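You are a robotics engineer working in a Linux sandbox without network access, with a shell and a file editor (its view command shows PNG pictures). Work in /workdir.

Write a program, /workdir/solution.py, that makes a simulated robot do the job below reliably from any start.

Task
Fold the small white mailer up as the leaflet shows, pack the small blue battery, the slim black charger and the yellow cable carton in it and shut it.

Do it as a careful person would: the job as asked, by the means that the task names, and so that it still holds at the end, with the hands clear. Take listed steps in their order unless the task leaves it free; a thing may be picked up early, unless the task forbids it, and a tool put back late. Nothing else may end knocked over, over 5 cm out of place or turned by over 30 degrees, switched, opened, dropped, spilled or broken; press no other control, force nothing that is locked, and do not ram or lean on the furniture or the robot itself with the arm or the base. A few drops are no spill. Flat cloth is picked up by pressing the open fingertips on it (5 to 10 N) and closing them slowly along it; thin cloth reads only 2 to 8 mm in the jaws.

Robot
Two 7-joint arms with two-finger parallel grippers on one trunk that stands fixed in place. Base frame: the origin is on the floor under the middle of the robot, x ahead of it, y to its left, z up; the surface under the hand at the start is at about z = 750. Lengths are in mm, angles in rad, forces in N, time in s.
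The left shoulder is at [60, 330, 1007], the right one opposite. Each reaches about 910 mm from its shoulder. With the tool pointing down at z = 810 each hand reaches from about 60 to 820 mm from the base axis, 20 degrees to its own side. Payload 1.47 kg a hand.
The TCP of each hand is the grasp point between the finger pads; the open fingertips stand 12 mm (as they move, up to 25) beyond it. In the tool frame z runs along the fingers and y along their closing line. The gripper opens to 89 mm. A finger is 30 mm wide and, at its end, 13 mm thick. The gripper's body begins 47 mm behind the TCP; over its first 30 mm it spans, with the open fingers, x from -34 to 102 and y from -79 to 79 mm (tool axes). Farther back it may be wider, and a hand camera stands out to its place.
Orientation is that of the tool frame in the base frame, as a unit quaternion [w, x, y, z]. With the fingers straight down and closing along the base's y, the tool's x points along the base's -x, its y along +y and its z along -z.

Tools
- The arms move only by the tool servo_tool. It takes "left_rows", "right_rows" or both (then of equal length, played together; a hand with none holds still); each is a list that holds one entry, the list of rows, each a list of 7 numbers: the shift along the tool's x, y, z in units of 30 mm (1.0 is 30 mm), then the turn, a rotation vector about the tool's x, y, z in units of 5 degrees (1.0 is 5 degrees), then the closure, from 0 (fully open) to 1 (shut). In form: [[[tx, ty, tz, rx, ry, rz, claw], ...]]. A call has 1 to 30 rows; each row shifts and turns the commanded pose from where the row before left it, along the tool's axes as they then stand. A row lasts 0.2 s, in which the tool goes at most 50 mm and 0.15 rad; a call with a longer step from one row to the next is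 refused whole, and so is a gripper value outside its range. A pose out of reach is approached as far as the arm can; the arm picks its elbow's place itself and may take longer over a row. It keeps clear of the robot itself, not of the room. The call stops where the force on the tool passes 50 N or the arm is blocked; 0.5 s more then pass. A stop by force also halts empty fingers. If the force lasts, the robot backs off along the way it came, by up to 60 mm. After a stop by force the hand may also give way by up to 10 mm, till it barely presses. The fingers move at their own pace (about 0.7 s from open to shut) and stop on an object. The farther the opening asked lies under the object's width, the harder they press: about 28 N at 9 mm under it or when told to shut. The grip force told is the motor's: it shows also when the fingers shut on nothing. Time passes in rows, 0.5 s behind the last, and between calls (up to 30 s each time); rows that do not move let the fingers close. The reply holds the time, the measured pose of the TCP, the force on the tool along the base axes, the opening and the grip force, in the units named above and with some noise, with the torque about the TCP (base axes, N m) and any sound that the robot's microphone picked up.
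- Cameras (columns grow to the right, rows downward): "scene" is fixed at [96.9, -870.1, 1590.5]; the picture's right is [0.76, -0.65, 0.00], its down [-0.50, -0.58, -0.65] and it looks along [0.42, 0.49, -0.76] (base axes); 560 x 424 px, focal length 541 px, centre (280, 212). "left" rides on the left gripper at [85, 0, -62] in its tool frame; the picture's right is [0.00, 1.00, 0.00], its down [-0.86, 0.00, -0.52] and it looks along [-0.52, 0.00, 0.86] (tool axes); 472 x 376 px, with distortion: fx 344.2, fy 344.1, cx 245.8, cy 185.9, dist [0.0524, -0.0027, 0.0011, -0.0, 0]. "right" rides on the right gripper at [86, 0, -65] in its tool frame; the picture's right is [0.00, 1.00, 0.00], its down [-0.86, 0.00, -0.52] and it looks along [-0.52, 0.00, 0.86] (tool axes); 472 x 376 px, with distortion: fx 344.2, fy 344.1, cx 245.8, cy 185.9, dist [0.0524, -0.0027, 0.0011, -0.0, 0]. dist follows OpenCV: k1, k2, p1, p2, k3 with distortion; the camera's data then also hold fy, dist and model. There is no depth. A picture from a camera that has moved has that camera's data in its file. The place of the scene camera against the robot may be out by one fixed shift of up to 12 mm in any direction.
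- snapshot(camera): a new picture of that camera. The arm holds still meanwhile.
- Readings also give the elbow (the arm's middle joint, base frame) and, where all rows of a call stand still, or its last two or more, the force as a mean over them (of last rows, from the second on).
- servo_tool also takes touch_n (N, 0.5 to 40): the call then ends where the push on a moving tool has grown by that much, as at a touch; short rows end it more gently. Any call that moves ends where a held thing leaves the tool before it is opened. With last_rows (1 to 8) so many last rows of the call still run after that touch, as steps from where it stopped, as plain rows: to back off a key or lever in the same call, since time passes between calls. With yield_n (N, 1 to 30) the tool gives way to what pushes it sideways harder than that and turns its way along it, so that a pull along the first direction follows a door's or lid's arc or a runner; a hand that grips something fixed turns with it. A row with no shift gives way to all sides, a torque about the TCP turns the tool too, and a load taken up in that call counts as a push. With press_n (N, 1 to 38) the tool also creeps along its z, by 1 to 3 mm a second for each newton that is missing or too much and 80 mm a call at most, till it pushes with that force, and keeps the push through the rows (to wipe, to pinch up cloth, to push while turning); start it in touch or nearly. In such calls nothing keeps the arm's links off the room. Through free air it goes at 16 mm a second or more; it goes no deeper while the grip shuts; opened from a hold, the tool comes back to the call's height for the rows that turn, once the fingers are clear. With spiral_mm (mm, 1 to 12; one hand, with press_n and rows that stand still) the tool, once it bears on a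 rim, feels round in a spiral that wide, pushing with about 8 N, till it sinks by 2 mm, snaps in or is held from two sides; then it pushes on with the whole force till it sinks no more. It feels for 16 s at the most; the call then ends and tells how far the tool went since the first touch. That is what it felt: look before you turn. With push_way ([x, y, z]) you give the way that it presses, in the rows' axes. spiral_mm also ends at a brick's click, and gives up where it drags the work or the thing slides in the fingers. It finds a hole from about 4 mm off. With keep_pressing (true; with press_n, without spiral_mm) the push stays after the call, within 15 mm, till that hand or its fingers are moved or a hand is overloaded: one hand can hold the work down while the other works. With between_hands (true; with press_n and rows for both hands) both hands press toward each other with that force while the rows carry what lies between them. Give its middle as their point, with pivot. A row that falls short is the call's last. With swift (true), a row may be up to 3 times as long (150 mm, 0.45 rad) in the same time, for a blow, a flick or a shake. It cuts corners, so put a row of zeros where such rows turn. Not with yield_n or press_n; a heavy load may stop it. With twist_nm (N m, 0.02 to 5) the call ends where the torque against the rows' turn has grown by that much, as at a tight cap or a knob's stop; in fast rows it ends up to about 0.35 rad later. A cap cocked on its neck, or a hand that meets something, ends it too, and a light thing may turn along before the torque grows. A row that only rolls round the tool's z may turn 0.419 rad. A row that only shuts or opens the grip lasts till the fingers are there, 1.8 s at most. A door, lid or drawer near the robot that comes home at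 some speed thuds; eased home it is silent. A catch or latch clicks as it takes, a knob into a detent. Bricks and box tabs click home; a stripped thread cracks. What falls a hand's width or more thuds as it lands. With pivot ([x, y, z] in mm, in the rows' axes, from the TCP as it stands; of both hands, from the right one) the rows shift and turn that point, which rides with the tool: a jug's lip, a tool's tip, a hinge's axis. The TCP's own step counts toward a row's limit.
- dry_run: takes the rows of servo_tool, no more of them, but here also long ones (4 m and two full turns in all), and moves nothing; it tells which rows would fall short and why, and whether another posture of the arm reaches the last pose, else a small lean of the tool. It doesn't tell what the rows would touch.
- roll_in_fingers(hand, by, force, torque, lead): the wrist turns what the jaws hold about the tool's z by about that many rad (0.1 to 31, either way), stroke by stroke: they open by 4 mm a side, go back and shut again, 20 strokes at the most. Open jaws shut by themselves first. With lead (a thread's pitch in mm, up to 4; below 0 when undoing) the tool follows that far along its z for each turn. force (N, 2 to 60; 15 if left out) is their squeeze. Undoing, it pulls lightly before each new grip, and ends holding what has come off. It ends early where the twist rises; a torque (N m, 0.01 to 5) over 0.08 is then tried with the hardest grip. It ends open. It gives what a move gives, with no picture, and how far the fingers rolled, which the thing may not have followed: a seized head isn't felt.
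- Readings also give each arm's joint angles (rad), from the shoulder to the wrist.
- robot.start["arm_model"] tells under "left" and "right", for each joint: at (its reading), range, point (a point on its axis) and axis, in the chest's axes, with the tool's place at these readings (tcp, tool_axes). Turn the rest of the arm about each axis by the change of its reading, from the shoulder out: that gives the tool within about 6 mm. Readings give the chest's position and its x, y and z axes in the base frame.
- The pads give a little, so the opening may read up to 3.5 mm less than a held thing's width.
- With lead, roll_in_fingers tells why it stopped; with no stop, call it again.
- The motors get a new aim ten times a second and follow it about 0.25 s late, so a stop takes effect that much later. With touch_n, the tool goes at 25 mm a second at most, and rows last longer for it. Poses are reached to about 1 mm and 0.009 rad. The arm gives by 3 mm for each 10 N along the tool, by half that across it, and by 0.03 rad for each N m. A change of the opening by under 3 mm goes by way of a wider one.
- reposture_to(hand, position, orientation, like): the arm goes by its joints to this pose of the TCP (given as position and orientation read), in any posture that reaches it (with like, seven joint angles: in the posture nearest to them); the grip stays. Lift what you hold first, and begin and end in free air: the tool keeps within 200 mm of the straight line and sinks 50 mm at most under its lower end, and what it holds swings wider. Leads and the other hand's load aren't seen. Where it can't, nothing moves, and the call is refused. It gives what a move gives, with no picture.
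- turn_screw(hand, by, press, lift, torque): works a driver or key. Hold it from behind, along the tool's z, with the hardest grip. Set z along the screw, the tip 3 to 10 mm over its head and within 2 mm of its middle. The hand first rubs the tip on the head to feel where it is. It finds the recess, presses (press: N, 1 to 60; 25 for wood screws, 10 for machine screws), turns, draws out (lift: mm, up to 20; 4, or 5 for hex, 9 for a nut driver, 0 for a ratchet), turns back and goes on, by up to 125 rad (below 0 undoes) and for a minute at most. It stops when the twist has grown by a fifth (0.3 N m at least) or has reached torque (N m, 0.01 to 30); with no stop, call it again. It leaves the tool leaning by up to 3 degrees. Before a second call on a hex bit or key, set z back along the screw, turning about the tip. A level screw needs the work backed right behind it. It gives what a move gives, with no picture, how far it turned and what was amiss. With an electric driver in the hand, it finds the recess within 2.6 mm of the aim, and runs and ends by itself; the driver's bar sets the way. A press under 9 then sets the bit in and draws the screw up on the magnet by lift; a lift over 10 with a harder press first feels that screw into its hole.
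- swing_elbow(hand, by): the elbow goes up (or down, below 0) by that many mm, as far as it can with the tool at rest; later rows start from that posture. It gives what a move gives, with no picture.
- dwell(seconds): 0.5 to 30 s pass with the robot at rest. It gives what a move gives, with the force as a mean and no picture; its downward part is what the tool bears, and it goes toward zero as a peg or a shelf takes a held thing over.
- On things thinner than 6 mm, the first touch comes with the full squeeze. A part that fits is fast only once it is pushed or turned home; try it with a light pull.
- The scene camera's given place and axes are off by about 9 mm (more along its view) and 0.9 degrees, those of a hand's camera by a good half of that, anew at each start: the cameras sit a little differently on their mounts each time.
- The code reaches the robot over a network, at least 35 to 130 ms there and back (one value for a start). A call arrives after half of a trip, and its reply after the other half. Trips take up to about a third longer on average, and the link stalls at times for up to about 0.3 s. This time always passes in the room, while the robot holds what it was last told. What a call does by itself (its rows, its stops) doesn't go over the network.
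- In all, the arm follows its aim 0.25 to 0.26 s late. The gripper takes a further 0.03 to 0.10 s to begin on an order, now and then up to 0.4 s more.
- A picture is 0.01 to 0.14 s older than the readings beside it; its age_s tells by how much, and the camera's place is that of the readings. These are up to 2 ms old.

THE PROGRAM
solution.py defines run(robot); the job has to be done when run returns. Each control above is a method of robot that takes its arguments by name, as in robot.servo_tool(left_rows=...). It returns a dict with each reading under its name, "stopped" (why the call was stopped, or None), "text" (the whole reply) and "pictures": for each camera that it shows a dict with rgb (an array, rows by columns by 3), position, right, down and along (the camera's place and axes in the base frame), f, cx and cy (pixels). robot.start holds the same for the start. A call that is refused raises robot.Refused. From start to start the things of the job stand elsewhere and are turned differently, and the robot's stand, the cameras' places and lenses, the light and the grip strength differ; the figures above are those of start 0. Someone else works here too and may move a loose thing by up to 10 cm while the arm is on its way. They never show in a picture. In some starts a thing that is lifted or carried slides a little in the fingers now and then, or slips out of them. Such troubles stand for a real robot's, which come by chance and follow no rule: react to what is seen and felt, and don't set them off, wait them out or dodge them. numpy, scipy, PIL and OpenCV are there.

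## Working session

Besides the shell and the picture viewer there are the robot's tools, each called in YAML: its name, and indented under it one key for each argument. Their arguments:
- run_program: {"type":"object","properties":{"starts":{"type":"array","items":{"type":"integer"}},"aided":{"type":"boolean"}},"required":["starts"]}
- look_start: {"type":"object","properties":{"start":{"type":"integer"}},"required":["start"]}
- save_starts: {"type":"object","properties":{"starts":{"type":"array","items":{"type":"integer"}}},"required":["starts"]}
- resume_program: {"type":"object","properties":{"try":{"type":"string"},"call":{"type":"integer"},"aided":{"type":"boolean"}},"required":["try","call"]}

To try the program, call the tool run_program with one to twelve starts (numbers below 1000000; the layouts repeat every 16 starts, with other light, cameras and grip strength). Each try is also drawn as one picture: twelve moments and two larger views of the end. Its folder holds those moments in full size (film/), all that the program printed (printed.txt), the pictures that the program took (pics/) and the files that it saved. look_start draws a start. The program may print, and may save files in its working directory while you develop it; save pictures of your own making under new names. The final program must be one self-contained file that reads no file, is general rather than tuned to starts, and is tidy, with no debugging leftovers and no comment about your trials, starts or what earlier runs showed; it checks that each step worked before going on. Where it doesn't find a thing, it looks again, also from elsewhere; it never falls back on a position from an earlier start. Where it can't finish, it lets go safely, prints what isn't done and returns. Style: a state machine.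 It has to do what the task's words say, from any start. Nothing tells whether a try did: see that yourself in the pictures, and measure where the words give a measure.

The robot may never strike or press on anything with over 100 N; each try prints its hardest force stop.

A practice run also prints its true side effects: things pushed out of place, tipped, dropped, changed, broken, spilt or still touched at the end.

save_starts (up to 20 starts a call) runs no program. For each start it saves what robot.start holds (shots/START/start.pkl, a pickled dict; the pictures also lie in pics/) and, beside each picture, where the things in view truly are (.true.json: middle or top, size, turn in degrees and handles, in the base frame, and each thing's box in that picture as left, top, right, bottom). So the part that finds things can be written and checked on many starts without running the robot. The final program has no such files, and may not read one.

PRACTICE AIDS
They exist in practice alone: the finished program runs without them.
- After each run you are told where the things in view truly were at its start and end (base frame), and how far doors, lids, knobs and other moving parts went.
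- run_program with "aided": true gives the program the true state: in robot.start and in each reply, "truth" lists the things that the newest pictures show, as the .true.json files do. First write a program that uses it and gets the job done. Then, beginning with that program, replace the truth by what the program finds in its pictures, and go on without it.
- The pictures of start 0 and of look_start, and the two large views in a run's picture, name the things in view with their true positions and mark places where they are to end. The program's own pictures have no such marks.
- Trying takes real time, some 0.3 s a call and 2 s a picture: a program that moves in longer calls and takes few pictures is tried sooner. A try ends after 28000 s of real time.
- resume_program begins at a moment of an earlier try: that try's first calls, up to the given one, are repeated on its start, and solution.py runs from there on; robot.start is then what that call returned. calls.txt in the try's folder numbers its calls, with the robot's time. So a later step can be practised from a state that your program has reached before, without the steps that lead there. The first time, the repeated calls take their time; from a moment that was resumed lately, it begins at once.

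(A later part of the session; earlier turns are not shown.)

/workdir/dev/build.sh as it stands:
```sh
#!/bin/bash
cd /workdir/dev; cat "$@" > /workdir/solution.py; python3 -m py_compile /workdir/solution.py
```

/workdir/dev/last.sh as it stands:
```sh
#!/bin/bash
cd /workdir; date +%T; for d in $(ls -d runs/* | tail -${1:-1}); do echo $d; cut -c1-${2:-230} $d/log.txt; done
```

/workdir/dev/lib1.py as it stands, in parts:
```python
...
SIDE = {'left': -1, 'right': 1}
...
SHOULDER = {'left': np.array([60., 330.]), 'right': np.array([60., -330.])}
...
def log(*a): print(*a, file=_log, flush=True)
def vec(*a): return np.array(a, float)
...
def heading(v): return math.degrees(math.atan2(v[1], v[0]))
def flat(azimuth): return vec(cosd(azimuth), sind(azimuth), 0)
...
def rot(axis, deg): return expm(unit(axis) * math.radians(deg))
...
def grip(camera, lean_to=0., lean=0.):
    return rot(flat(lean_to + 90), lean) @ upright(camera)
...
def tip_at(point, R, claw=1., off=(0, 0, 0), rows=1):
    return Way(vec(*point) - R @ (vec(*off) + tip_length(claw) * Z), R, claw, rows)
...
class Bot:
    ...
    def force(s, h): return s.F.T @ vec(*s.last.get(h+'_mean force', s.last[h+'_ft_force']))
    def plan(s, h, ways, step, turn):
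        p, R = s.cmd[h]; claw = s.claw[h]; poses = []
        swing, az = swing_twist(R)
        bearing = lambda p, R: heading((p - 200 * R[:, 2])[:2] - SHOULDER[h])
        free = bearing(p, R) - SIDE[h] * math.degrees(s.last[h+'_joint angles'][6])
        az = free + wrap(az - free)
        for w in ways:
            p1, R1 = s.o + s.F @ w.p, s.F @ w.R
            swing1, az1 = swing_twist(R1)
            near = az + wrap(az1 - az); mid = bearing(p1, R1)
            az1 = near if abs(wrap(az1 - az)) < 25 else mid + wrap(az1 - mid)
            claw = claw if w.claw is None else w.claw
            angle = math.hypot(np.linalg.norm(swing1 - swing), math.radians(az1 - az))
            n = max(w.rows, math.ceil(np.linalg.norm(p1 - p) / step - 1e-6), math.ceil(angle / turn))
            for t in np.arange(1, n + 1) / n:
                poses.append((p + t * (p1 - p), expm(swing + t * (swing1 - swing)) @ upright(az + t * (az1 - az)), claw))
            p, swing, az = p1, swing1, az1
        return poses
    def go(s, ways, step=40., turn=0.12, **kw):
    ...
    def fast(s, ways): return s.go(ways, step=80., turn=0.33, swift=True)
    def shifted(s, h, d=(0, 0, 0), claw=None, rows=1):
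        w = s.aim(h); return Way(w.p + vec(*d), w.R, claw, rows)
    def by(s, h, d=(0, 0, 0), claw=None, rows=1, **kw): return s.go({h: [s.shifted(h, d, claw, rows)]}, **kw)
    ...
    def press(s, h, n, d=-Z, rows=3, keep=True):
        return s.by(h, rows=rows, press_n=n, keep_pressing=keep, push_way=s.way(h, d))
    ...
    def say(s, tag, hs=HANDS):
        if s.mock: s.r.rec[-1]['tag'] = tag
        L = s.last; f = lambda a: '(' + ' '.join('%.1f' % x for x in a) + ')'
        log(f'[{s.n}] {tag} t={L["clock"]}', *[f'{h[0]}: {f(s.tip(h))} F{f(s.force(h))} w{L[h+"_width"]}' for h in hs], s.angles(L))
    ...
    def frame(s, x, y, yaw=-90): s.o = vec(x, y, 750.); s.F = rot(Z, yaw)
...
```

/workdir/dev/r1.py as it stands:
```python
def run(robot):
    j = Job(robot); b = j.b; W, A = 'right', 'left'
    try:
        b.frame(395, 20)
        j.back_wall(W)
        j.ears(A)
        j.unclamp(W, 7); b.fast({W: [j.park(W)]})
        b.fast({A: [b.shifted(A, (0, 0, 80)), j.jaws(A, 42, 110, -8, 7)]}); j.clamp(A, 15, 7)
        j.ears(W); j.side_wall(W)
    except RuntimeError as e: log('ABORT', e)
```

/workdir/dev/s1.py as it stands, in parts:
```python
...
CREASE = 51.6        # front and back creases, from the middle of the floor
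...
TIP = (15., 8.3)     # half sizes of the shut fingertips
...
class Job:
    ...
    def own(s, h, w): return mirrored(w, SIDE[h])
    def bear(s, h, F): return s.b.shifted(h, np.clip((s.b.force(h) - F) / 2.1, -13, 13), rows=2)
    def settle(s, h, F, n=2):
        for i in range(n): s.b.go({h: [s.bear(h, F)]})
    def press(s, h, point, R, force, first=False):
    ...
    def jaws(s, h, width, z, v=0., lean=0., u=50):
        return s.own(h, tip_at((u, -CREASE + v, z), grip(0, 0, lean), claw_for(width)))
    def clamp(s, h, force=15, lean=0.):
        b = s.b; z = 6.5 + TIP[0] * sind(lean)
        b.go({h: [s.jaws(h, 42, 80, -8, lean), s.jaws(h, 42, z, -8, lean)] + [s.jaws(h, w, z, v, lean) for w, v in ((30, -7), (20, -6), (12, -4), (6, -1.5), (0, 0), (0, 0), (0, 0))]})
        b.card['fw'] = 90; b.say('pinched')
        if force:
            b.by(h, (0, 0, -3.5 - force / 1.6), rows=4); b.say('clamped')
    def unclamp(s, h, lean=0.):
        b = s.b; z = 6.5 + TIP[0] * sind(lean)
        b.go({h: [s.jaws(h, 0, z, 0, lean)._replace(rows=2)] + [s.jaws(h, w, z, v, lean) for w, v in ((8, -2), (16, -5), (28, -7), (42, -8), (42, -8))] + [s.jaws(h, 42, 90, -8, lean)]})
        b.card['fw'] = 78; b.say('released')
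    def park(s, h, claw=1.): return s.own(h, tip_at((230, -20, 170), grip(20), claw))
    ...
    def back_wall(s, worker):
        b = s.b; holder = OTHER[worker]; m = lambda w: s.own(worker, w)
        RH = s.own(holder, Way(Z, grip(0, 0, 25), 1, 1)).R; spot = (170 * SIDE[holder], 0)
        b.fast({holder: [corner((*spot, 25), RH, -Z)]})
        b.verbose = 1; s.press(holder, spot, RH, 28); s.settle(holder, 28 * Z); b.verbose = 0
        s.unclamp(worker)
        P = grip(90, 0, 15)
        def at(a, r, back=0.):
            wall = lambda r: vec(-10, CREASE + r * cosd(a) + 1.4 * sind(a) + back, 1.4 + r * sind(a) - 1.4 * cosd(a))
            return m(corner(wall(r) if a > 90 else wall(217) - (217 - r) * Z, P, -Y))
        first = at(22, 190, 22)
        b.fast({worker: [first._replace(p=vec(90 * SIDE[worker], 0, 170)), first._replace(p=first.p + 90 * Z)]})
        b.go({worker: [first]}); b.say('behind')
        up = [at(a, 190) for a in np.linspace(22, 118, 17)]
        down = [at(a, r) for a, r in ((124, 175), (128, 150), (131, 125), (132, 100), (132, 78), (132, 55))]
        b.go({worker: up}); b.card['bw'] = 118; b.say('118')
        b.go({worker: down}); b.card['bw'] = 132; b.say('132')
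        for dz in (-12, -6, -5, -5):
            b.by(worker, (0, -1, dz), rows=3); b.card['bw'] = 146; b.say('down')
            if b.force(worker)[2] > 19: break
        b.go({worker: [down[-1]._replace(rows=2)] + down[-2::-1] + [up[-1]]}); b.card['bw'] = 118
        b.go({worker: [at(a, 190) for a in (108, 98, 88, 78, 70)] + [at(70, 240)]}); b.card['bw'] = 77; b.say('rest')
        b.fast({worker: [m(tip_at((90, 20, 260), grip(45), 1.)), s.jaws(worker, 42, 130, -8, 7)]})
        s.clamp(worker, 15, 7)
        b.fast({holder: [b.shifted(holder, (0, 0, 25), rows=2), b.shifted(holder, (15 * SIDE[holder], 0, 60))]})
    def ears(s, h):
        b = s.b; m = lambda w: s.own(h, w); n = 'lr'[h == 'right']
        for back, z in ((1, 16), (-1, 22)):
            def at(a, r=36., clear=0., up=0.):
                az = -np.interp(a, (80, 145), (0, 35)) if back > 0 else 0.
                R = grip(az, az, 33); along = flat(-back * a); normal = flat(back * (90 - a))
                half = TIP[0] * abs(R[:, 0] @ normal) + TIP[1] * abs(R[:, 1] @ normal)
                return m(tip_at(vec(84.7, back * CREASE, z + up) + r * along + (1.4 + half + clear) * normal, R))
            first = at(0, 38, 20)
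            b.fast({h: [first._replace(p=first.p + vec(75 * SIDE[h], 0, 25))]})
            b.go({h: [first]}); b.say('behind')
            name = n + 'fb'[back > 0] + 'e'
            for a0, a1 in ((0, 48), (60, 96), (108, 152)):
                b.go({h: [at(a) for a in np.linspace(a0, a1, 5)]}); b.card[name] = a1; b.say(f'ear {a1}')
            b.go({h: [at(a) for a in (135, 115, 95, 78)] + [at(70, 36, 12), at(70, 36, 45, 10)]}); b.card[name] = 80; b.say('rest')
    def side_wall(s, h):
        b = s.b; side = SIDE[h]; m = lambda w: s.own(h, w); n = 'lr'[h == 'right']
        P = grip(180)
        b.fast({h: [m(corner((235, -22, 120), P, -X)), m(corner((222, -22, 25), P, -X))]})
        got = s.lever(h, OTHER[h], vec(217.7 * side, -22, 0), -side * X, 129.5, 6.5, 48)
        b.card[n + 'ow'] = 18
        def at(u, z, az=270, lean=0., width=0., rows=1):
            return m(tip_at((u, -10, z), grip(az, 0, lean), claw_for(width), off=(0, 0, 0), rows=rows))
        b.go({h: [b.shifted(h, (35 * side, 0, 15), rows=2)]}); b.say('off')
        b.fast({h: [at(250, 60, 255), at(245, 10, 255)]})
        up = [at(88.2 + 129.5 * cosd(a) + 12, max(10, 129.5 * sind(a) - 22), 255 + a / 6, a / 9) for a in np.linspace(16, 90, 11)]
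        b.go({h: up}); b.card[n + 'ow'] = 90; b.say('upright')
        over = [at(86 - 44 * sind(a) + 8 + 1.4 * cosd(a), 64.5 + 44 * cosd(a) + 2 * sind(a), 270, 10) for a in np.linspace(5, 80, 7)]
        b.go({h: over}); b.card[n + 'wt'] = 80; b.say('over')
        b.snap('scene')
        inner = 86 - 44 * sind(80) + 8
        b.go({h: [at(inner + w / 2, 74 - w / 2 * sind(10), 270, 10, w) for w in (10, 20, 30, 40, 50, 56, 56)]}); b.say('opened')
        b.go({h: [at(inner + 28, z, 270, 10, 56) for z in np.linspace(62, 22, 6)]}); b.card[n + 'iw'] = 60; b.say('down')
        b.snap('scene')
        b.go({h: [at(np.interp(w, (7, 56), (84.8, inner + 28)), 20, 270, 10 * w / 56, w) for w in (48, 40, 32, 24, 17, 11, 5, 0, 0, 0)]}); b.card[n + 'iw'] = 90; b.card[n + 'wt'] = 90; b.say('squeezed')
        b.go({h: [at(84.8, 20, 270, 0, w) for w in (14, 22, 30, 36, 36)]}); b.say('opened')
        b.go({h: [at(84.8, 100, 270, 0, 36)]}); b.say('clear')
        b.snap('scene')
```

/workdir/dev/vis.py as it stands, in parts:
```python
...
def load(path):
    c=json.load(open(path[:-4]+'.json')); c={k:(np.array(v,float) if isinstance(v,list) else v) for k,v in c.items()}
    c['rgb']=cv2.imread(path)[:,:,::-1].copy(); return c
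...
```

run_program:
  starts: [8]

```text
start 8: the program ran to its end; ended at 74 s after 52 calls; force stops 0; side effects: none; picture: runs/030_start8/film.png
truly, at the start (base frame, mm): small white mailer middle [484.0, 35.0, 751.0], turned -89.0 degrees; small blue battery middle [651.0, 280.0, 759.0], turned -34.0 degrees; small white mailer inside top [488.0, 35.0, 753.0], turned -89.0 degrees; slim black charger middle [575.0, -246.0, 758.0], turned 107.0 degrees; yellow cable carton middle [587.0, -321.0, 758.0], turned -111.0 degrees; small white mailer left front ear middle [401.0, 141.0, 751.0], turned to -0.0 degrees (shut 90.0, open 0.0); small white mailer left outer wall middle [482.0, 155.0, 751.0], turned to -0.0 degrees (shut 90.0, open 0.0); small white mailer left wall top middle [482.0, 190.0, 751.0], turned to -0.0 degrees (shut 90.0, open 0.0); small white mailer left inner wall middle [481.0, 224.0, 751.0], turned to 0.0 degrees (shut 90.0, open 0.0); small white mailer front wall middle [401.0, 34.0, 751.0], turned to 0.0 degrees (shut 90.0, open 0.0); small white mailer left back ear middle [564.0, 143.0, 751.0], turned to 0.0 degrees (shut 90.0, open 0.0); small white mailer right inner wall middle [486.0, -154.0, 751.0], turned to 0.0 degrees (shut 90.0, open 0.0); small white mailer right wall top middle [485.0, -120.0, 751.0], turned to -0.0 degrees (shut 90.0, open 0.0); small white mailer back wall middle [567.0, 36.0, 751.0], turned to -0.0 degrees (shut 90.0, open 0.0); small white mailer right front ear middle [403.0, -74.0, 751.0], turned to -0.0 degrees (shut 90.0, open 0.0); small white mailer right outer wall middle [485.0, -85.0, 751.0], turned to -0.0 degrees (shut 90.0, open 0.0)
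truly, at the end (base frame, mm): small white mailer middle [485.0, 35.0, 752.0], turned -89.0 degrees; small blue battery middle [651.0, 280.0, 759.0], turned -34.0 degrees; small white mailer inside top [489.0, 35.0, 753.0], turned -89.0 degrees; slim black charger middle [575.0, -246.0, 758.0], turned 107.0 degrees; yellow cable carton middle [587.0, -321.0, 758.0], turned -111.0 degrees; small white mailer right lid wing middle [651.0, -63.0, 752.0], turned to -0.0 degrees (shut 90.0, open 0.0); small white mailer left back ear middle [565.0, 144.0, 752.0], turned to 0.0 degrees (shut 90.0, open 0.0); small white mailer left outer wall middle [483.0, 155.0, 752.0], turned to 0.0 degrees (shut 90.0, open 0.0); small white mailer back wall middle [568.0, 36.0, 752.0], turned to 0.0 degrees (shut 90.0, open 0.0); small white mailer lid middle [649.0, 37.0, 752.0], turned to -0.0 degrees (shut 90.0, open 0.0); small white mailer left wall top middle [483.0, 190.0, 752.0], turned to -0.0 degrees (shut 90.0, open 0.0); small white mailer tuck flap middle [727.0, 38.0, 752.0], turned to 0.0 degrees (shut 90.0, open 0.0); small white mailer right back ear middle [568.0, -71.0, 752.0], turned to 0.0 degrees (shut 90.0, open 0.0); small white mailer left lid wing middle [648.0, 137.0, 752.0], turned to 0.0 degrees (shut 90.0, open 0.0); small white mailer left inner wall middle [482.0, 224.0, 752.0], turned to -0.0 degrees (shut 90.0, open 0.0); small white mailer left front ear middle [402.0, 141.0, 752.0], turned to 0.0 degrees (shut 90.0, open 0.0)
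truly, parts that move: small white mailer left front ear turns from 90 (shut) to 0 (open) degrees: -0 at the start, -0 to -0 on the way, 0 at the end; small white mailer left outer wall turns from 90 (shut) to 0 (open) degrees: -0 at the start, -0 to -0 on the way, 0 at the end; small white mailer left wall top turns from 90 (shut) to 0 (open) degrees: -0 at the start, -0 to -0 on the way, -0 at the end; small white mailer left inner wall turns from 90 (shut) to 0 (open) degrees: 0 at the start, 0 to 0 on the way, -0 at the end; small white mailer front wall turns from 90 (shut) to 0 (open) degrees: 0 at the start, 0 to 0 on the way, 0 at the end; small white mailer left back ear turns from 90 (shut) to 0 (open) degrees: 0 at the start, 0 to 0 on the way, 0 at the end; small white mailer right inner wall turns from 90 (shut) to 0 (open) degrees: 0 at the start, 0 to 0.1 on the way, 0.1 at the end; small white mailer right wall top turns from 90 (shut) to 0 (open) degrees: -0 at the start, -0.1 to -0 on the way, -0.1 at the end
```

```bash
cd /workdir; dev/last.sh 1 150
```

```text
10:00:29
runs/030_start8
[4] 0 t=8.4 l: (386.4 251.2 6.3) F(-0.3 0.6 -0.1) w0.0 r: (381.9 -249.8 0.0) F(-0.3 -0.3 0.9) w0.0 
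[5] 0 t=9.6 l: (386.3 251.1 6.2) F(-3.7 -1.1 9.1) w0.0 r: (382.1 -249.6 -0.1) F(-2.9 -3.7 9.4) w0.0 
[6] 0 t=10.8 l: (386.4 251.2 6.2) F(-5.6 -0.5 17.1) w0.0 r: (382.1 -249.5 -0.1) F(-8.0 -5.4 21.2) w0.0 
[7] 0 t=12.0 l: (386.5 251.1 6.2) F(-9.0 -1.4 19.6) w0.0 r: (382.4 -249.5 -0.1) F(-12.2 -3.7 23.1) w0.0 
[8] 0 t=13.2 l: (386.4 251.2 6.1) F(-6.4 -0.5 17.8) w0.0 r: (382.3 -249.5 -0.1) F(-3.8 -2.1 16.0) w0.0 
[9] 0 t=14.3 l: (386.4 251.2 6.2) F(-6.8 -2.6 15.6) w0.0 r: (382.4 -249.5 -0.1) F(-7.8 -5.3 21.6) w0.0 
[10] 0 t=15.5 l: (386.5 251.2 6.2) F(-6.1 0.8 15.4) w0.0 r: (382.4 -249.5 -0.1) F(-8.5 0.5 19.6) w0.0 
[11] 0 t=16.7 l: (386.5 251.1 6.2) F(-6.8 -2.0 18.2) w0.0 r: (382.4 -249.5 -0.1) F(-9.0 -2.5 23.5) w0.0 
[12] 0 t=17.9 l: (386.5 251.1 6.3) F(-2.9 -1.6 6.5) w0.0 r: (382.4 -249.5 -0.1) F(-5.1 -1.5 12.0) w0.0 
[17] 1 t=26.5 l: (385.1 58.2 2.9) F(-0.3 0.1 -0.2) w0.0 r: (480.5 -149.7 9.2) F(-0.4 0.3 0.5) w0.0 
[18] 1 t=27.7 l: (385.2 58.2 2.8) F(-2.1 1.9 7.4) w0.0 r: (480.4 -149.7 9.1) F(0.2 0.7 3.2) w0.0 
[19] 1 t=28.9 l: (385.1 58.2 2.8) F(-3.1 2.5 13.0) w0.0 r: (480.4 -149.8 8.9) F(-1.5 1.8 9.2) w0.0 
[20] 1 t=30.1 l: (385.6 57.9 2.7) F(-5.4 3.3 14.7) w0.0 r: (480.8 -149.7 8.9) F(-5.2 -0.4 13.4) w0.0 
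[21] 1 t=31.2 l: (385.6 57.9 2.8) F(-2.3 4.5 13.5) w0.0 r: (480.9 -149.8 9.0) F(2.6 0.7 7.7) w0.0 
[22] 1 t=32.4 l: (385.7 57.9 2.8) F(-2.9 0.5 12.0) w0.0 r: (480.9 -149.8 9.0) F(-0.0 -0.9 9.4) w0.0 
[23] 1 t=33.6 l: (385.7 57.9 2.7) F(-4.2 4.0 14.5) w0.0 r: (480.8 -149.8 9.1) F(1.5 2.8 6.6) w0.0 
[24] 1 t=34.9 l: (385.6 57.9 2.7) F(-4.6 4.2 16.3) w0.0 r: (480.9 -149.8 8.9) F(-1.7 1.4 11.6) w0.0 
[25] 1 t=36.1 l: (385.7 57.9 2.8) F(-0.9 0.8 6.5) w0.0 r: (480.8 -149.8 9.2) F(1.0 0.3 4.0) w0.0 
[30] 2 t=45.4 l: (618.2 148.7 5.3) F(0.4 -0.3 0.9) w0.0 r: (498.1 -18.7 3.0) F(0.4 0.6 1.1) w0.0 
[31] 2 t=46.6 l: (618.3 148.6 5.2) F(0.7 -0.5 2.6) w0.0 r: (498.1 -18.6 2.9) F(-1.1 -0.8 3.8) w0.0 
[32] 2 t=47.8 l: (618.3 148.6 5.2) F(-1.5 0.1 7.6) w0.0 r: (498.2 -18.5 2.8) F(-3.6 -2.6 8.9) w0.0 
[33] 2 t=49.0 l: (618.4 148.7 5.2) F(-5.4 1.0 10.7) w0.0 r: (498.6 -18.3 2.8) F(-4.4 -2.1 9.2) w0.0 
[34] 2 t=50.1 l: (618.3 148.7 5.3) F(0.7 1.1 8.2) w0.0 r: (498.6 -18.3 2.8) F(0.1 -1.6 9.0) w0.0 
[35] 2 t=51.3 l: (618.4 148.6 5.2) F(-3.6 0.2 9.8) w0.0 r: (498.8 -18.1 2.8) F(-2.5 -4.4 10.4) w0.0 
[36] 2 t=52.5 l: (618.4 148.6 5.2) F(-4.2 2.9 10.6) w0.0 r: (498.8 -18.1 2.8) F(-2.5 -0.5 9.6) w0.0 
[37] 2 t=53.7 l: (618.5 148.6 5.2) F(-4.0 1.9 10.5) w0.0 r: (498.8 -18.0 2.7) F(-3.1 -1.9 13.1) w0.0 
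[38] 2 t=54.9 l: (618.4 148.6 5.2) F(-1.1 0.7 3.8) w0.0 r: (498.8 -18.0 2.9) F(0.1 0.2 6.3) w0.0 
[43] 3 t=63.6 l: (520.5 100.6 9.3) F(-0.1 -0.2 0.1) w0.0 r: (679.8 -61.3 3.0) F(0.2 0.6 1.2) w0.0 
[44] 3 t=64.7 l: (521.0 100.2 8.7) F(-0.7 0.3 4.5) w0.0 r: (679.9 -61.2 2.9) F(-1.6 -0.5 4.2) w0.0 
[45] 3 t=65.9 l: (521.3 100.0 8.3) F(-0.8 1.3 7.9) w0.0 r: (680.1 -61.1 2.8) F(-3.9 -1.2 7.1) w0.0 
[46] 3 t=67.1 l: (522.3 99.9 8.4) F(-3.3 1.0 9.5) w0.0 r: (681.6 -61.0 2.6) F(-4.0 -0.8 8.9) w0.0 
[47] 3 t=68.3 l: (522.3 99.9 8.3) F(-0.1 0.6 8.5) w0.0 r: (681.6 -61.0 2.7) F(1.6 -0.3 6.1) w0.0 
[48] 3 t=69.5 l: (522.4 99.9 8.3) F(-2.1 -0.5 8.9) w0.0 r: (681.6 -61.1 2.7) F(-1.2 -2.2 6.6) w0.0 
[49] 3 t=70.7 l: (522.4 99.8 8.3) F(-1.9 1.4 9.6) w0.0 r: (681.6 -61.1 2.7) F(-0.4 0.3 6.0) w0.0 
[50] 3 t=71.9 l: (522.4 99.9 8.3) F(-0.5 1.1 10.4) w0.0 r: (681.6 -61.0 2.6) F(-3.3 -1.9 10.4) w0.0 
[51] 3 t=73.0 l: (522.2 100.0 8.4) F(1.2 -1.6 3.1) w0.0 r: (681.5 -61.0 2.7) F(1.3 1.0 4.3) w0.0 
```

```bash
cd /workdir/dev; cat > fitk.py <<'E'
import pickle,numpy as np,geo
from scipy.optimize import nnls, least_squares
from scipy.spatial.transform import Rotation as Rot
data,am=pickle.load(open('/workdir/runs/030_start8/data.pkl','rb'))
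print(am['left'])
def J(d):
    a,S,ax,pt=geo.fk(d['h'],d['q']); return np.r_[np.cross(ax,a-pt).T,ax.T]
G={}
for d in data: G.setdefault((d['k'],d['h']),[]).append(d)
def res(x,show=False):
    out=[]
    for key,ds in G.items():
        Jm=J(ds[3]); C=Jm@np.diag(np.exp(x[:7])*1e-6)@Jm.T
        e=np.array([d['pose'][0]-d['cmd'][0] for d in ds]); 
        W=np.array([np.r_[d['F'],1000*np.array(d['T'])] for d in ds])
        r=e-(W@C)[:,:3]; r-=r.mean(0)
        er=np.array([Rot.from_matrix(d['pose'][1]@d['cmd'][1].T).as_rotvec() for d in ds]); r2=er-(W@C)[:,3:]; r2-=r2.mean(0)
        out+=[r.ravel(),200*r2.ravel()]
        if show: print(key,r.std(0).round(2),(1000*r2.std(0)).round(1),(1000*er.std(0)).round(1),'K',np.linalg.inv(C[:3,:3]).round(1).tolist())
    return np.concatenate(out)
s=least_squares(res,np.zeros(7)); print('Nm/rad',(1/np.exp(s.x)*1e3).round()); res(s.x,True)
E
python3 fitk.py
```

```text
{'at': [0.83915, -0.18431, -0.3379, 1.98915, -0.06266, 1.32732, -2.61991], 'range': [[-3.05433, 3.05433], [-2.02458, 2.05949], [-3.05433, 3.05433], [-0.05236, 3.15905], [-3.05433, 3.05433], [-1.65806, 3.10669], [-3.05433, 3.05433]], 'point': [[60.0, 330.0, 0.0], [60.0, 330.0, 0.0], [24.1, 370.0, 288.0], [69.6, 345.4, 297.1], [376.3, 174.6, 289.5], [376.3, 174.6, 289.5], [442.2, 136.7, 192.5]], 'axis': [[0.0, 0.0, -1.0], [0.7441, 0.6681, 0.0], [0.1225, -0.1364, -0.9831], [0.4844, 0.8727, -0.0608], [-0.8413, 0.4837, 0.2414], [0.4985, 0.8669, 0.0], [0.0002, -0.0001, 1.0]], 'slides': [False, False, False, False, False, False, False], 'tcp': [442.2, 136.7, 42.7], 'tool_axes': [[-1.0, 0.0002, 0.0002], [0.0002, 1.0, 0.0001], [-0.0002, 0.0001, -1.0]]}
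Nm/rad [2.74700000e+03 4.38000000e+02 7.40000000e+02 1.41231857e+12
 2.37000000e+02 2.10000000e+02 6.60000000e+01]
(0, 'left') [0.64 0.88 1.11] [2.4 2.  0.6] [1.2 1.5 0.7] K [[13.4, -7.3, -10.2], [-7.3, 6.9, 5.9], [-10.2, 5.9, 11.7]]
(0, 'right') [0.4  0.61 1.32] [2.4 1.4 0.9] [1.7 0.9 1.3] K [[6.0, 0.8, -5.8], [0.8, 5.6, -3.9], [-5.8, -3.9, 11.8]]
(1, 'left') [0.71 0.57 0.76] [1.5 3.1 0.5] [1.3 1.5 0. ] K [[4.6, -1.3, -3.3], [-1.3, 3.5, 2.1], [-3.3, 2.1, 5.3]]
(1, 'right') [0.59 0.95 0.72] [2.5 1.7 0.8] [1.8 2.9 1.6] K [[10.5, 6.2, -6.6], [6.2, 5.7, -4.4], [-6.6, -4.4, 6.5]]
(2, 'left') [0.95 0.46 0.6 ] [1.4 3.6 1. ] [1.4 3.2 0.9] K [[12.8, -2.5, -6.3], [-2.5, 2.0, 1.6], [-6.3, 1.6, 4.4]]
(2, 'right') [0.42 0.36 0.96] [1.1 1.1 0.9] [2.5 2.1 0.8] K [[3.6, 1.6, -2.1], [1.6, 2.9, -1.6], [-2.1, -1.6, 3.0]]
(3, 'left') [0.66 0.51 0.28] [1.  0.9 1. ] [0.9 2.7 1.1] K [[2.6, -0.6, -1.0], [-0.6, 1.8, 0.6], [-1.0, 0.6, 2.0]]
(3, 'right') [0.33 0.44 0.84] [1.2 1.4 0.8] [1.4 3.3 0.7] K [[3.9, 1.2, -1.7], [1.2, 2.0, -0.7], [-1.7, -0.7, 1.8]]
```

```bash
cd /workdir/dev; cat > fitk.py <<'E'
import pickle,numpy as np,geo
from scipy.optimize import least_squares
data,am=pickle.load(open('/workdir/runs/030_start8/data.pkl','rb'))
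G={}
for d in data: G.setdefault((d['k'],d['h']),[]).append(d)
def K1(x,ds):
    d=ds[3]; a,S,ax,pt=geo.fk(d['h'],d['q']); Jm=np.cross(ax,a-pt).T
    return np.linalg.inv(Jm@np.diag(np.exp(x[:7])*1e-6)@Jm.T+np.eye(3)*np.exp(x[7])*.1)
def K2(x,ds):
    d=ds[3]; v=d['pose'][0][:2]-(60,330 if d['h']=='left' else -330); r=np.linalg.norm(v); e=np.r_[v/r,0]; z=np.array([0,0,1.]); t=np.cross(z,e); s=r/450
    return x[0]*s**x[1]*np.outer(z,z)+x[2]*s**x[3]*np.outer(e,e)+x[4]*s**x[5]*np.outer(t,t)+x[6]*s**x[7]*(np.outer(e,z)+np.outer(z,e))
def res(x,K,show=False):
    out=[]
    for key,ds in G.items():
        Km=K(x,ds); ds=ds[1:]
        e=np.array([d['pose'][0]-d['cmd'][0] for d in ds]); F=np.array([d['F'] for d in ds])
        r=F-e@Km; r-=r.mean(0); out.append(r.ravel())
        if show: print(key,r.std(0).round(1),Km.round(1).tolist())
    return np.concatenate(out)
for K,x0 in((K1,np.zeros(8)),(K2,np.array([2,-1,2,0,1.5,-1,-1,-1.]))):
    s=least_squares(res,x0,args=(K,)); print(s.x.round(2),np.sqrt(np.mean(s.fun**2))); res(s.x,K,True)
E
python3 fitk.py
```

```text
[-25.58   0.09   0.8    0.36   2.84   1.01  15.15   0.94] 1.0104767646671904
(0, 'left') [1.  0.8 1.7] [[1.6, -0.3, -1.0], [-0.3, 1.6, 0.3], [-1.0, 0.3, 2.6]]
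(0, 'right') [1.3 1.3 1.5] [[1.6, -0.1, -1.0], [-0.1, 1.8, -0.4], [-1.0, -0.4, 2.8]]
(1, 'left') [0.6 0.8 0.6] [[1.4, -0.2, -0.8], [-0.2, 1.4, 0.7], [-0.8, 0.7, 2.3]]
(1, 'right') [1.4 1.  1.4] [[1.5, 0.3, -0.9], [0.3, 1.2, -0.4], [-0.9, -0.4, 2.2]]
(2, 'left') [1.1 0.6 1. ] [[2.0, -0.3, -1.1], [-0.3, 1.0, 0.4], [-1.1, 0.4, 1.7]]
(2, 'right') [0.4 0.5 1.2] [[1.5, 0.4, -0.8], [0.4, 1.1, -0.5], [-0.8, -0.5, 1.8]]
(3, 'left') [1.1 0.5 0.7] [[1.4, -0.4, -0.5], [-0.4, 0.8, 0.4], [-0.5, 0.4, 1.7]]
(3, 'right') [0.5 0.5 0.9] [[1.9, 0.4, -0.8], [0.4, 0.8, -0.2], [-0.8, -0.2, 1.4]]
[ 2.11 -1.02  1.72 -0.06  1.17 -0.9  -0.95 -0.6 ] 1.0020882376604434
(0, 'left') [1.1 0.7 1.7] [[1.7, -0.0, -1.1], [-0.0, 1.5, 0.2], [-1.1, 0.2, 2.9]]
(0, 'right') [1.2 1.2 1.4] [[1.7, 0.1, -1.1], [0.1, 1.5, -0.3], [-1.1, -0.3, 2.9]]
(1, 'left') [0.6 0.9 0.6] [[1.5, -0.2, -0.8], [-0.2, 1.4, 0.6], [-0.8, 0.6, 2.2]]
(1, 'right') [1.3 0.9 1.5] [[1.6, 0.2, -0.9], [0.2, 1.2, -0.4], [-0.9, -0.4, 2.1]]
(2, 'left') [1.1 0.6 1. ] [[1.6, -0.2, -0.8], [-0.2, 1.0, 0.3], [-0.8, 0.3, 1.6]]
(2, 'right') [0.4 0.5 1.2] [[1.5, 0.3, -0.7], [0.3, 1.2, -0.5], [-0.7, -0.5, 1.8]]
(3, 'left') [1.2 0.6 0.8] [[1.6, -0.3, -0.8], [-0.3, 1.1, 0.4], [-0.8, 0.4, 1.8]]
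(3, 'right') [0.6 0.4 0.9] [[1.5, 0.3, -0.7], [0.3, 0.9, -0.3], [-0.7, -0.3, 1.4]]
```

```bash
cd /workdir/dev; python3 - <<'E'
s=open('lib1.py').read()
s=s.replace("    def plan(s, h","""    def give(s, h):
        \"\"\"The arm's compliance in mm/N, which depends on how far it reaches out.\"\"\"
        out = s.cmd[h][0][:2] - SHOULDER[h]; k = 450 / np.linalg.norm(out); A = s.F.T @ rot(Z, heading(out))
        K = np.array([[1.72, 0, -0.95 * k ** 0.6], [0, 1.17 * k ** 0.9, 0], [-0.95 * k ** 0.6, 0, 2.11 * k]])
        return A @ np.linalg.inv(K) @ A.T
    def plan(s, h""")
open('lib1.py','w').write(s)
s=open('s1.py').read()
s=s.replace("    def bear(s, h, F): return s.b.shifted(h, np.clip((s.b.force(h) - F) / 2.1, -13, 13), rows=2)","""    def bear(s, h, F):
        d = 0.9 * s.b.give(h) @ (s.b.force(h) - F)
        return s.b.shifted(h, d, rows=max(2, math.ceil(np.linalg.norm(d) / 3.5)))""")
s=s.replace("b.by(h, (0, 0, -3.5 - force / 1.6), rows=4); b.say('clamped')","b.by(h, -3 * Z - force * b.give(h) @ Z, rows=4); b.say('clamped')")
open('s1.py','w').write(s)
E
./build.sh lib1.py s1.py r1.py
```

```text
(no output)
```

resume_program:
  try: "028_start8"
  call: 39
  aided: true

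```text
start 8: the program ran to its end; ended at 102 s after 27 calls; force stops 1, the hardest at 50 N; side effects: spares mailer front is still touched; spares mailer left back ear is still touched; picture: runs/031_start8/film.png
truly, at the start (base frame, mm): small white mailer middle [484.0, 35.0, 751.0], turned -89.0 degrees; small blue battery middle [651.0, 280.0, 759.0], turned -34.0 degrees; small white mailer inside top [488.0, 35.0, 753.0], turned -89.0 degrees; slim black charger middle [575.0, -246.0, 758.0], turned 107.0 degrees; yellow cable carton middle [587.0, -321.0, 758.0], turned -111.0 degrees; small white mailer left front ear middle [401.0, 141.0, 751.0], turned to -0.0 degrees (shut 90.0, open 0.0); small white mailer left outer wall middle [482.0, 155.0, 751.0], turned to -0.0 degrees (shut 90.0, open 0.0); small white mailer left wall top middle [482.0, 190.0, 751.0], turned to -0.0 degrees (shut 90.0, open 0.0); small white mailer left inner wall middle [481.0, 224.0, 751.0], turned to 0.0 degrees (shut 90.0, open 0.0); small white mailer front wall middle [401.0, 34.0, 751.0], turned to 0.0 degrees (shut 90.0, open 0.0); small white mailer left back ear middle [564.0, 143.0, 751.0], turned to 0.0 degrees (shut 90.0, open 0.0); small white mailer right inner wall middle [486.0, -154.0, 751.0], turned to 0.0 degrees (shut 90.0, open 0.0); small white mailer right wall top middle [485.0, -120.0, 751.0], turned to -0.0 degrees (shut 90.0, open 0.0); small white mailer back wall middle [567.0, 36.0, 751.0], turned to -0.0 degrees (shut 90.0, open 0.0); small white mailer right front ear middle [403.0, -74.0, 751.0], turned to -0.0 degrees (shut 90.0, open 0.0); small white mailer right outer wall middle [485.0, -85.0, 751.0], turned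 to -0.0 degrees (shut 90.0, open 0.0)
truly, at the end (base frame, mm): small white mailer middle [389.0, 11.0, 752.0], turned -89.0 degrees; small white mailer inside top [393.0, 11.0, 754.0], turned -89.0 degrees; slim black charger middle [575.0, -246.0, 758.0], turned 107.0 degrees; yellow cable carton middle [587.0, -321.0, 758.0], turned -111.0 degrees; small white mailer left back ear middle [424.0, 108.0, 785.0], turned to 58.8 degrees (shut 90.0, open 0.0); small white mailer left outer wall middle [387.0, 131.0, 753.0], turned to -0.1 degrees (shut 90.0, open 0.0); small white mailer front wall middle [337.0, 10.0, 784.0], turned to 90.2 degrees (shut 90.0, open 0.0); small white mailer left wall top middle [387.0, 166.0, 754.0], turned to 1.3 degrees (shut 90.0, open 0.0); small white mailer right front ear middle [334.0, -97.0, 782.0], turned to -10.9 degrees (shut 90.0, open 0.0); small white mailer left inner wall middle [386.0, 200.0, 755.0], turned to 0.9 degrees (shut 90.0, open 0.0); small white mailer left lid wing middle [445.0, 110.0, 866.0], turned to 18.5 degrees (shut 90.0, open 0.0); small white mailer left front ear middle [332.0, 117.0, 784.0], turned to -10.9 degrees (shut 90.0, open 0.0); small white mailer right outer wall middle [390.0, -109.0, 752.0], turned to 0.8 degrees (shut 90.0, open 0.0); small white mailer back wall middle [444.0, 12.0, 784.0], turned to 83.0 degrees (shut 90.0, open 0.0); small white mailer right wall top middle [391.0, -144.0, 752.0], turned to -0.0 degrees (shut 90.0, open 0.0); small white mailer right back ear middle [446.0, -96.0, 781.0], turned to -0.6 degrees (shut 90.0, open 0.0)
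truly, parts that move: small white mailer left front ear turns from 90 (shut) to 0 (open) degrees: -0 at the start, -11 to -0 on the way, -10.9 at the end; small white mailer left outer wall turns from 90 (shut) to 0 (open) degrees: -0 at the start, -6.3 to 0.6 on the way, -0.1 at the end; small white mailer left wall top turns from 90 (shut) to 0 (open) degrees: -0 at the start, -1.1 to 4.9 on the way, 1.3 at the end; small white mailer left inner wall turns from 90 (shut) to 0 (open) degrees: 0 at the start, 0 to 1.3 on the way, 0.9 at the end; small white mailer front wall turns from 90 (shut) to 0 (open) degrees: 0 at the start, 0 to 90.7 on the way, 90.2 at the end; small white mailer left back ear turns from 90 (shut) to 0 (open) degrees: 0 at the start, -13 to 59.9 on the way, 58.8 at the end; small white mailer right inner wall turns from 90 (shut) to 0 (open) degrees: 0 at the start, 0 to 0 on the way, -0 at the end; small white mailer right wall top turns from 90 (shut) to 0 (open) degrees: -0 at the start, -0 to -0 on the way, -0 at the end
```

```bash
cd /workdir; dev/last.sh 1 210
```

```text
10:04:11
runs/031_start8
[2] . t=59.0 l: (-157.5 -1.2 13.0) F(-0.2 0.1 0.1) w0.0 fw=89 rfe=-11 lfe=-11 bw=18 M=[1. 1. 2.] y-90 t1
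[3] . t=60.7 l: (-156.8 -0.8 9.3) F(-0.8 -0.5 1.4) w0.0 fw=90 rfe=-11 lfe=-11 bw=18 M=[1. 1. 2.] y-90 t0
[3] touch t=60.7 l: (-156.8 -0.8 9.3) F(-0.8 -0.5 1.4) w0.0 fw=90 rfe=-11 lfe=-11 bw=18 M=[1. 1. 2.] y-90 t0
[4] . t=62.3 l: (-156.8 -1.3 8.5) F(3.1 -2.9 38.9) w0.0 liw=1 fw=90 low=-1 rfe=-11 lfe=-11 bw=18 M=[1. 1. 3.] y-90 t0
[5] . t=63.2 l: (-156.7 -1.3 8.5) F(-3.1 0.5 25.3) w0.0 liw=1 fw=90 low=-1 rfe=-11 lfe=-11 bw=18 M=[1. 1. 3.] y-90 t0
[6] . t=64.2 l: (-156.8 -1.4 8.7) F(1.7 1.9 22.6) w0.0 liw=1 fw=90 low=-1 rfe=-11 lfe=-11 bw=18 M=[1. 1. 3.] y-90 t0
[7] . t=65.2 l: (-156.7 -1.4 8.5) F(-0.8 0.9 31.3) w0.0 liw=1 fw=90 low=-1 rfe=-11 lfe=-11 bw=18 M=[1. 1. 3.] y-90 t0
[8] released t=67.8 l: (-156.7 -1.4 8.5) F(-0.5 0.7 30.7) w0.0 r: (50.4 -63.1 90.4) F(-0.4 1.0 -0.9) w41.7 liw=1 low=-1 lfe=-11 fw=80 rfe=-11 bw=18 M=[1. 1. 2.] y-90 t0
[10] behind t=72.4 l: (-156.7 -1.4 8.5) F(-1.2 1.4 31.2) w0.0 r: (-11.5 288.6 54.9) F(-0.4 -0.3 -0.2) w0.0 lwt=-1 liw=1 lfe=-11 fw=80 bw=18 M=[1. 1. 2.] y-90 t0
[11] 118 t=77.2 l: (-156.7 -1.6 8.3) F(-0.7 -1.4 32.2) w0.0 r: (-10.1 -22.0 167.0) F(0.3 0.2 1.0) w0.0 tf=3 lwt=-1 liw=1 lfe=-11 l=9 fw=80 bw=112 M=[ 1. -2.  2.] y-91 t0
[12] 132 t=79.0 l: (-156.7 -1.6 8.3) F(-0.4 -1.8 32.6) w0.0 r: (-9.2 32.9 43.9) F(0.0 1.2 2.3) w0.0 lwt=-1 liw=1 bw=129 l=1 lfe=-11 fw=80 M=[ 1. -2.  1.] y-91 t0
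[13] down t=80.1 l: (-156.7 -1.6 8.3) F(-1.5 -0.4 30.9) w0.0 r: (-10.0 31.6 35.9) F(-0.1 2.1 4.5) w0.0 lwt=-1 liw=1 bw=136 l=1 lbe=-1 lfe=-11 fw=80 rbe=-1 M=[ 1. -2.  1.] y-91 t0
[14] down t=81.3 l: (-156.7 -1.6 8.3) F(-0.1 -0.3 31.8) w0.0 r: (-10.1 32.0 32.4) F(-0.4 2.3 7.6) w0.0 lwt=-1 bw=138 liw=1 lbe=-4 l=1 lfe=-11 fw=80 rbe=-4 M=[ 1. -2.  1.] y-91 t0
[15] down t=82.5 l: (-156.7 -1.6 8.3) F(-1.1 0.6 30.6) w0.0 r: (-10.5 32.2 29.3) F(1.1 2.8 12.9) w0.0 lwt=-1 bw=141 liw=1 lbe=-8 l=1 lfe=-11 fw=80 rbe=-8 M=[ 1. -2.  1.] y-91 t0
[16] down t=83.7 l: (-156.7 -1.6 8.3) F(-1.5 0.3 30.8) w0.0 r: (-10.7 32.4 26.9) F(2.6 2.8 15.8) w0.0 bw=143 lwt=-1 liw=1 lbe=-13 l=1 lfe=-11 fw=80 rbe=-13 M=[ 1. -2.  1.] y-91 t0
[18] rest t=88.0 l: (-156.4 -1.8 8.3) F(-0.8 -1.3 31.6) w0.0 r: (-11.8 142.1 226.8) F(-0.2 -0.2 -0.1) w0.0 lwt=-1 liw=1 lfe=-11 tf=1 l=1 fw=80 bw=78 M=[ 1. -5.  2.] y-92 t0
[20] pinched t=92.7 l: (-156.5 -1.5 8.3) F(-0.7 -0.3 30.9) w0.0 r: (50.4 -52.8 9.8) F(1.9 -3.5 1.8) w3.4 lwt=-1 liw=1 fw=90 rfe=-11 lfe=-11 bw=78 M=[ 1. -1.  2.] y-91 t0
[21] clamped t=94.1 l: (-156.5 -1.4 8.4) F(-0.9 1.3 30.0) w0.0 r: (50.5 -52.7 9.7) F(4.5 -4.5 27.6) w3.4 lwt=-1 liw=1 fw=90 rfe=-11 lfe=-11 bw=78 M=[ 1. -1.  1.] y-91 t0
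[24] behind t=97.8 l: (-122.8 82.2 20.1) F(-0.1 1.0 -0.1) w0.0 r: (50.1 -52.5 9.7) F(5.2 -4.4 27.6) w2.9 fw=90 rfe=-11 lwt=-1 liw=1 bw=78 lfe=-11 M=[ 1. -0.  2.] y-90 t0
[25] ear 48 t=99.4 l: (-126.5 42.1 18.1) F(-6.5 8.0 2.5) w0.0 r: (49.9 -53.1 10.2) F(7.6 -5.5 28.1) w3.1 lbe=18 fw=91 rfe=-11 lwt=1 low=-2 liw=1 row=1 lfe=-11 bw=102 M=[-1. -3.  3.] y-89 t1
[26] ear 96 t=101.0 l: (-113.5 28.1 19.4) F(-27.5 16.6 8.2) w0.0 r: (55.7 -56.5 8.2) F(17.6 -12.1 32.3) w3.1 lbe=35 fw=91 low=-6 lwt=5 rfe=-11 liw=1 row=2 lfe=-11 bw=102 M=[ 6. -6.  4.] y-89 t2
   ODD 27 ['stopped in row 2 (right hand): the force on the tool passed its limit at 50 N (the readings are from after the stop); the commanded pose is now the measured one'] 
ABORT stopped
```

```bash
cd /workdir; ls runs/031_start8/film; python3 - <<'E'
import cv2,glob,numpy as np
fs=sorted(glob.glob('runs/031_start8/film/*.png'))
print([ (f.split('/')[-1],cv2.imread(f).shape) for f in fs])
E
```

```text
00_55s.png
01_61s.png
02_61s.png
03_68s.png
04_77s.png
05_83s.png
06_83s.png
07_88s.png
08_94s.png
09_99s.png
10_99s.png
11_102s.png
[('00_55s.png', (400, 640, 3)), ('01_61s.png', (400, 640, 3)), ('02_61s.png', (400, 640, 3)), ('03_68s.png', (400, 640, 3)), ('04_77s.png', (400, 640, 3)), ('05_83s.png', (400, 640, 3)), ('06_83s.png', (400, 640, 3)), ('07_88s.png', (400, 640, 3)), ('08_94s.png', (400, 640, 3)), ('09_99s.png', (400, 640, 3)), ('10_99s.png', (400, 640, 3)), ('11_102s.png', (400, 640, 3))]
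```

View /workdir/runs/031_start8/film.png

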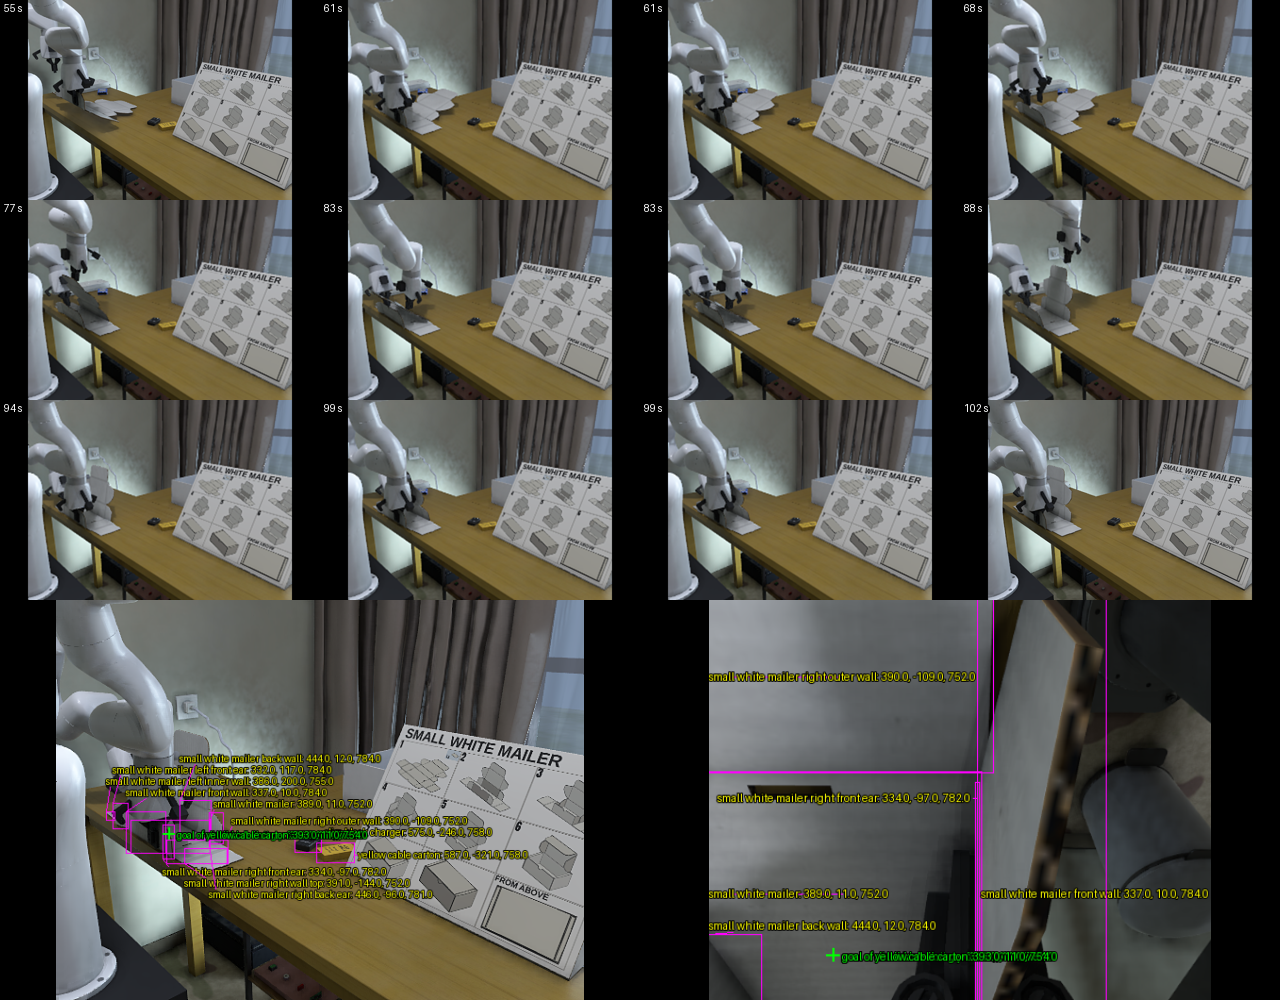

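```bash
cd /workdir/dev; python3 - <<'E'
s=open('s1.py').read()
i=s.index("    def ears(s, h):"); j=s.index("    def side_wall")
s=s[:i]+'''    def ears(s, h):
        b = s.b; m = lambda w: s.own(h, w); n = 'lr'[h == 'right']
        for back, z, az in ((-1, 24, -8), (1, 20, 0)):
            R = grip(180 + az, az, 65)
            def at(a, r=34., out=0., clear=0.):
                along = flat(-back * a); normal = flat(back * (90 - a))
                half = TIP[0] * abs(R[:, 0] @ normal) + TIP[1] * abs(R[:, 1] @ normal)
                return m(tip_at(vec(84.7 + out, back * CREASE, z) + r * along + (1.4 + half + clear) * normal, R))
            b.fast({h: [m(tip_at((190, -80, 110), R))] * (back < 0) + [at(0, 34, 45, 24)]})
            b.go({h: [at(0, 34, 0, 20)]}); b.say('behind')
            name = n + 'fb'[back > 0] + 'e'
            for a0, a1 in ((0, 48), (60, 96), (108, 152)):
                b.go({h: [at(a) for a in np.linspace(a0, a1, 5)]}); b.card[name] = a1; b.say(f'ear {a1}')
            b.go({h: [at(a) for a in (135, 115, 95, 78)] + [at(78, 34, 60)]}); b.card[name] = 80; b.say('rest')
        b.fast({h: [b.shifted(h, (20 * SIDE[h], -30, 80))]})
'''+s[j:]
s=s.replace("for i in range(n): s.b.go({h: [s.bear(h, F)]})","for i in range(n): s.b.go({h: [s.bear(h, F * (0.75 if i == 0 and n > 1 else 1))]})")
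s=s.replace("b.verbose = 1; s.press(holder, spot, RH, 28); s.settle(holder, 28 * Z); b.verbose = 0","s.press(holder, spot, RH, 28)")
s=s.replace("b.by(h, -3 * Z - force * b.give(h) @ Z, rows=4)","b.by(h, -force * b.give(h) @ Z, rows=4)")
s=s.replace("b.say('pinched')\n        if force:","b.say('pinched')\n        if force:")
open('s1.py','w').write(s)
E
cat > r1.py <<'E'
def run(robot):
    j = Job(robot); b = j.b; W, A = 'right', 'left'
    try:
        b.frame(395, 20); b.card.update(fw=90, bw=85)
        if b.mock:
            b.fast({W: [j.jaws(W, 0, 9, 0, 7)], A: [tip_at((-190, 0, 80), grip(180, 180, 25))]})
        j.ears(A)
        j.unclamp(W, 7); b.fast({W: [j.park(W)]})
        b.fast({A: [j.jaws(A, 42, 110, -8, 7)]}); j.clamp(A, 15, 7)
        j.ears(W); j.side_wall(W)
    except RuntimeError as e: log('ABORT', e)
E
./build.sh lib1.py s1.py r1.py; time python3 mock.py 2>&1 | cut -c1-170 | sed -E 's/ [lr]:fw\/(back|pad|heel|link)-?[0-9]+//g' | head -40
```

```text
1  t4    r:tf/cam1 r:rfe/back2
2  t7  lj7=-172   r:base/pad4
3 behind t8  lj7=-173  
4 ear 48 t9  lj7=-171   l:lfe/pad1 l:lfe/back4
5 ear 96 t11  lj7=-168   l:lfe/pad-1 r:base/pad4
6 ear 152 t12  lj7=-168   l:lfe/back-0 l:lfe/pad-0
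7 rest t14  lj7=-168   l:lfe/pad3 r:base/pad4
8  t15  lj7=-162  
9 behind t16  lj7=-157  
10 ear 48 t18  lj7=-161   l:lbe/pad-1 l:lbe/back-0
11 ear 96 t19  lj7=-162   l:lbe/pad-1 l:lbe/back4
12 ear 152 t21  lj7=-162   l:llw/body-0 l:lbe/pad1
13 rest t23  lj7=-162   l:low/pad4 l:base/pad4
14  t24  lj7=-158  
15 released t26    r:base/pad4
16  t28   
17  t30   
18 pinched t33    l:base/pad4
19 clamped t34    l:base/pad-4 l:table/pad-2
20  t37  rj7=-173   l:base/pad-4 l:table/pad-2
21 behind t38  rj7=-173  
22 ear 48 t40  rj7=-171   l:base/pad-4 l:table/pad-2
23 ear 96 t41  rj7=-168   l:base/pad-4 l:table/pad-2
24 ear 152 t43  rj7=-168   l:base/pad-4 l:table/pad-2
25 rest t45  rj7=-168   l:base/pad-4 l:table/pad-2
26  t46  rj7=-162  
27 behind t47  rj7=-156  
28 ear 48 t48  rj7=-161   l:base/pad-4 l:table/pad-2
29 ear 96 t50  rj7=-162   l:base/pad-4 l:table/pad-2
30 ear 152 t52  rj7=-162   l:base/pad-4 l:table/pad-2
31 rest t53  rj7=-162   l:base/pad-4 l:table/pad-2
32  t54  rj7=-158  
33  t56    l:base/pad-4 l:table/pad-2
34  t57    r:riw/pad3 r:table/pad4
35  t58    r:table/pad-0 r:riw/pad3
36  t59    r:table/pad2 r:riw/pad3
37 push t60    r:riw/pad0 r:table/pad2
38 up 4 t61    r:riw/pad2 r:table/pad5
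39 up 11 t62   
40 up 22 t64   
real	0m23.139s
user	0m22.836s
sys	0m0.096s
```

```bash
cd /workdir/dev; sed -i 's/for back, z, az in ((-1, 24, -8), (1, 20, 0)):/for back, z, az, roll in ((-1, 26, -6, -14), (1, 20, 0, 0)):/; s/R = grip(180 + az, az, 65)/R = grip(180 + az + roll, az, 65)/' s1.py
sed -i 's/^            b.go({h: \[at(0, 34, 0, 20)\]}); b.say(.behind.)/&; log(np.degrees(b.last[h + "_joint angles"]).round())/' s1.py
./build.sh lib1.py s1.py r1.py
```

```text
(no output)
```

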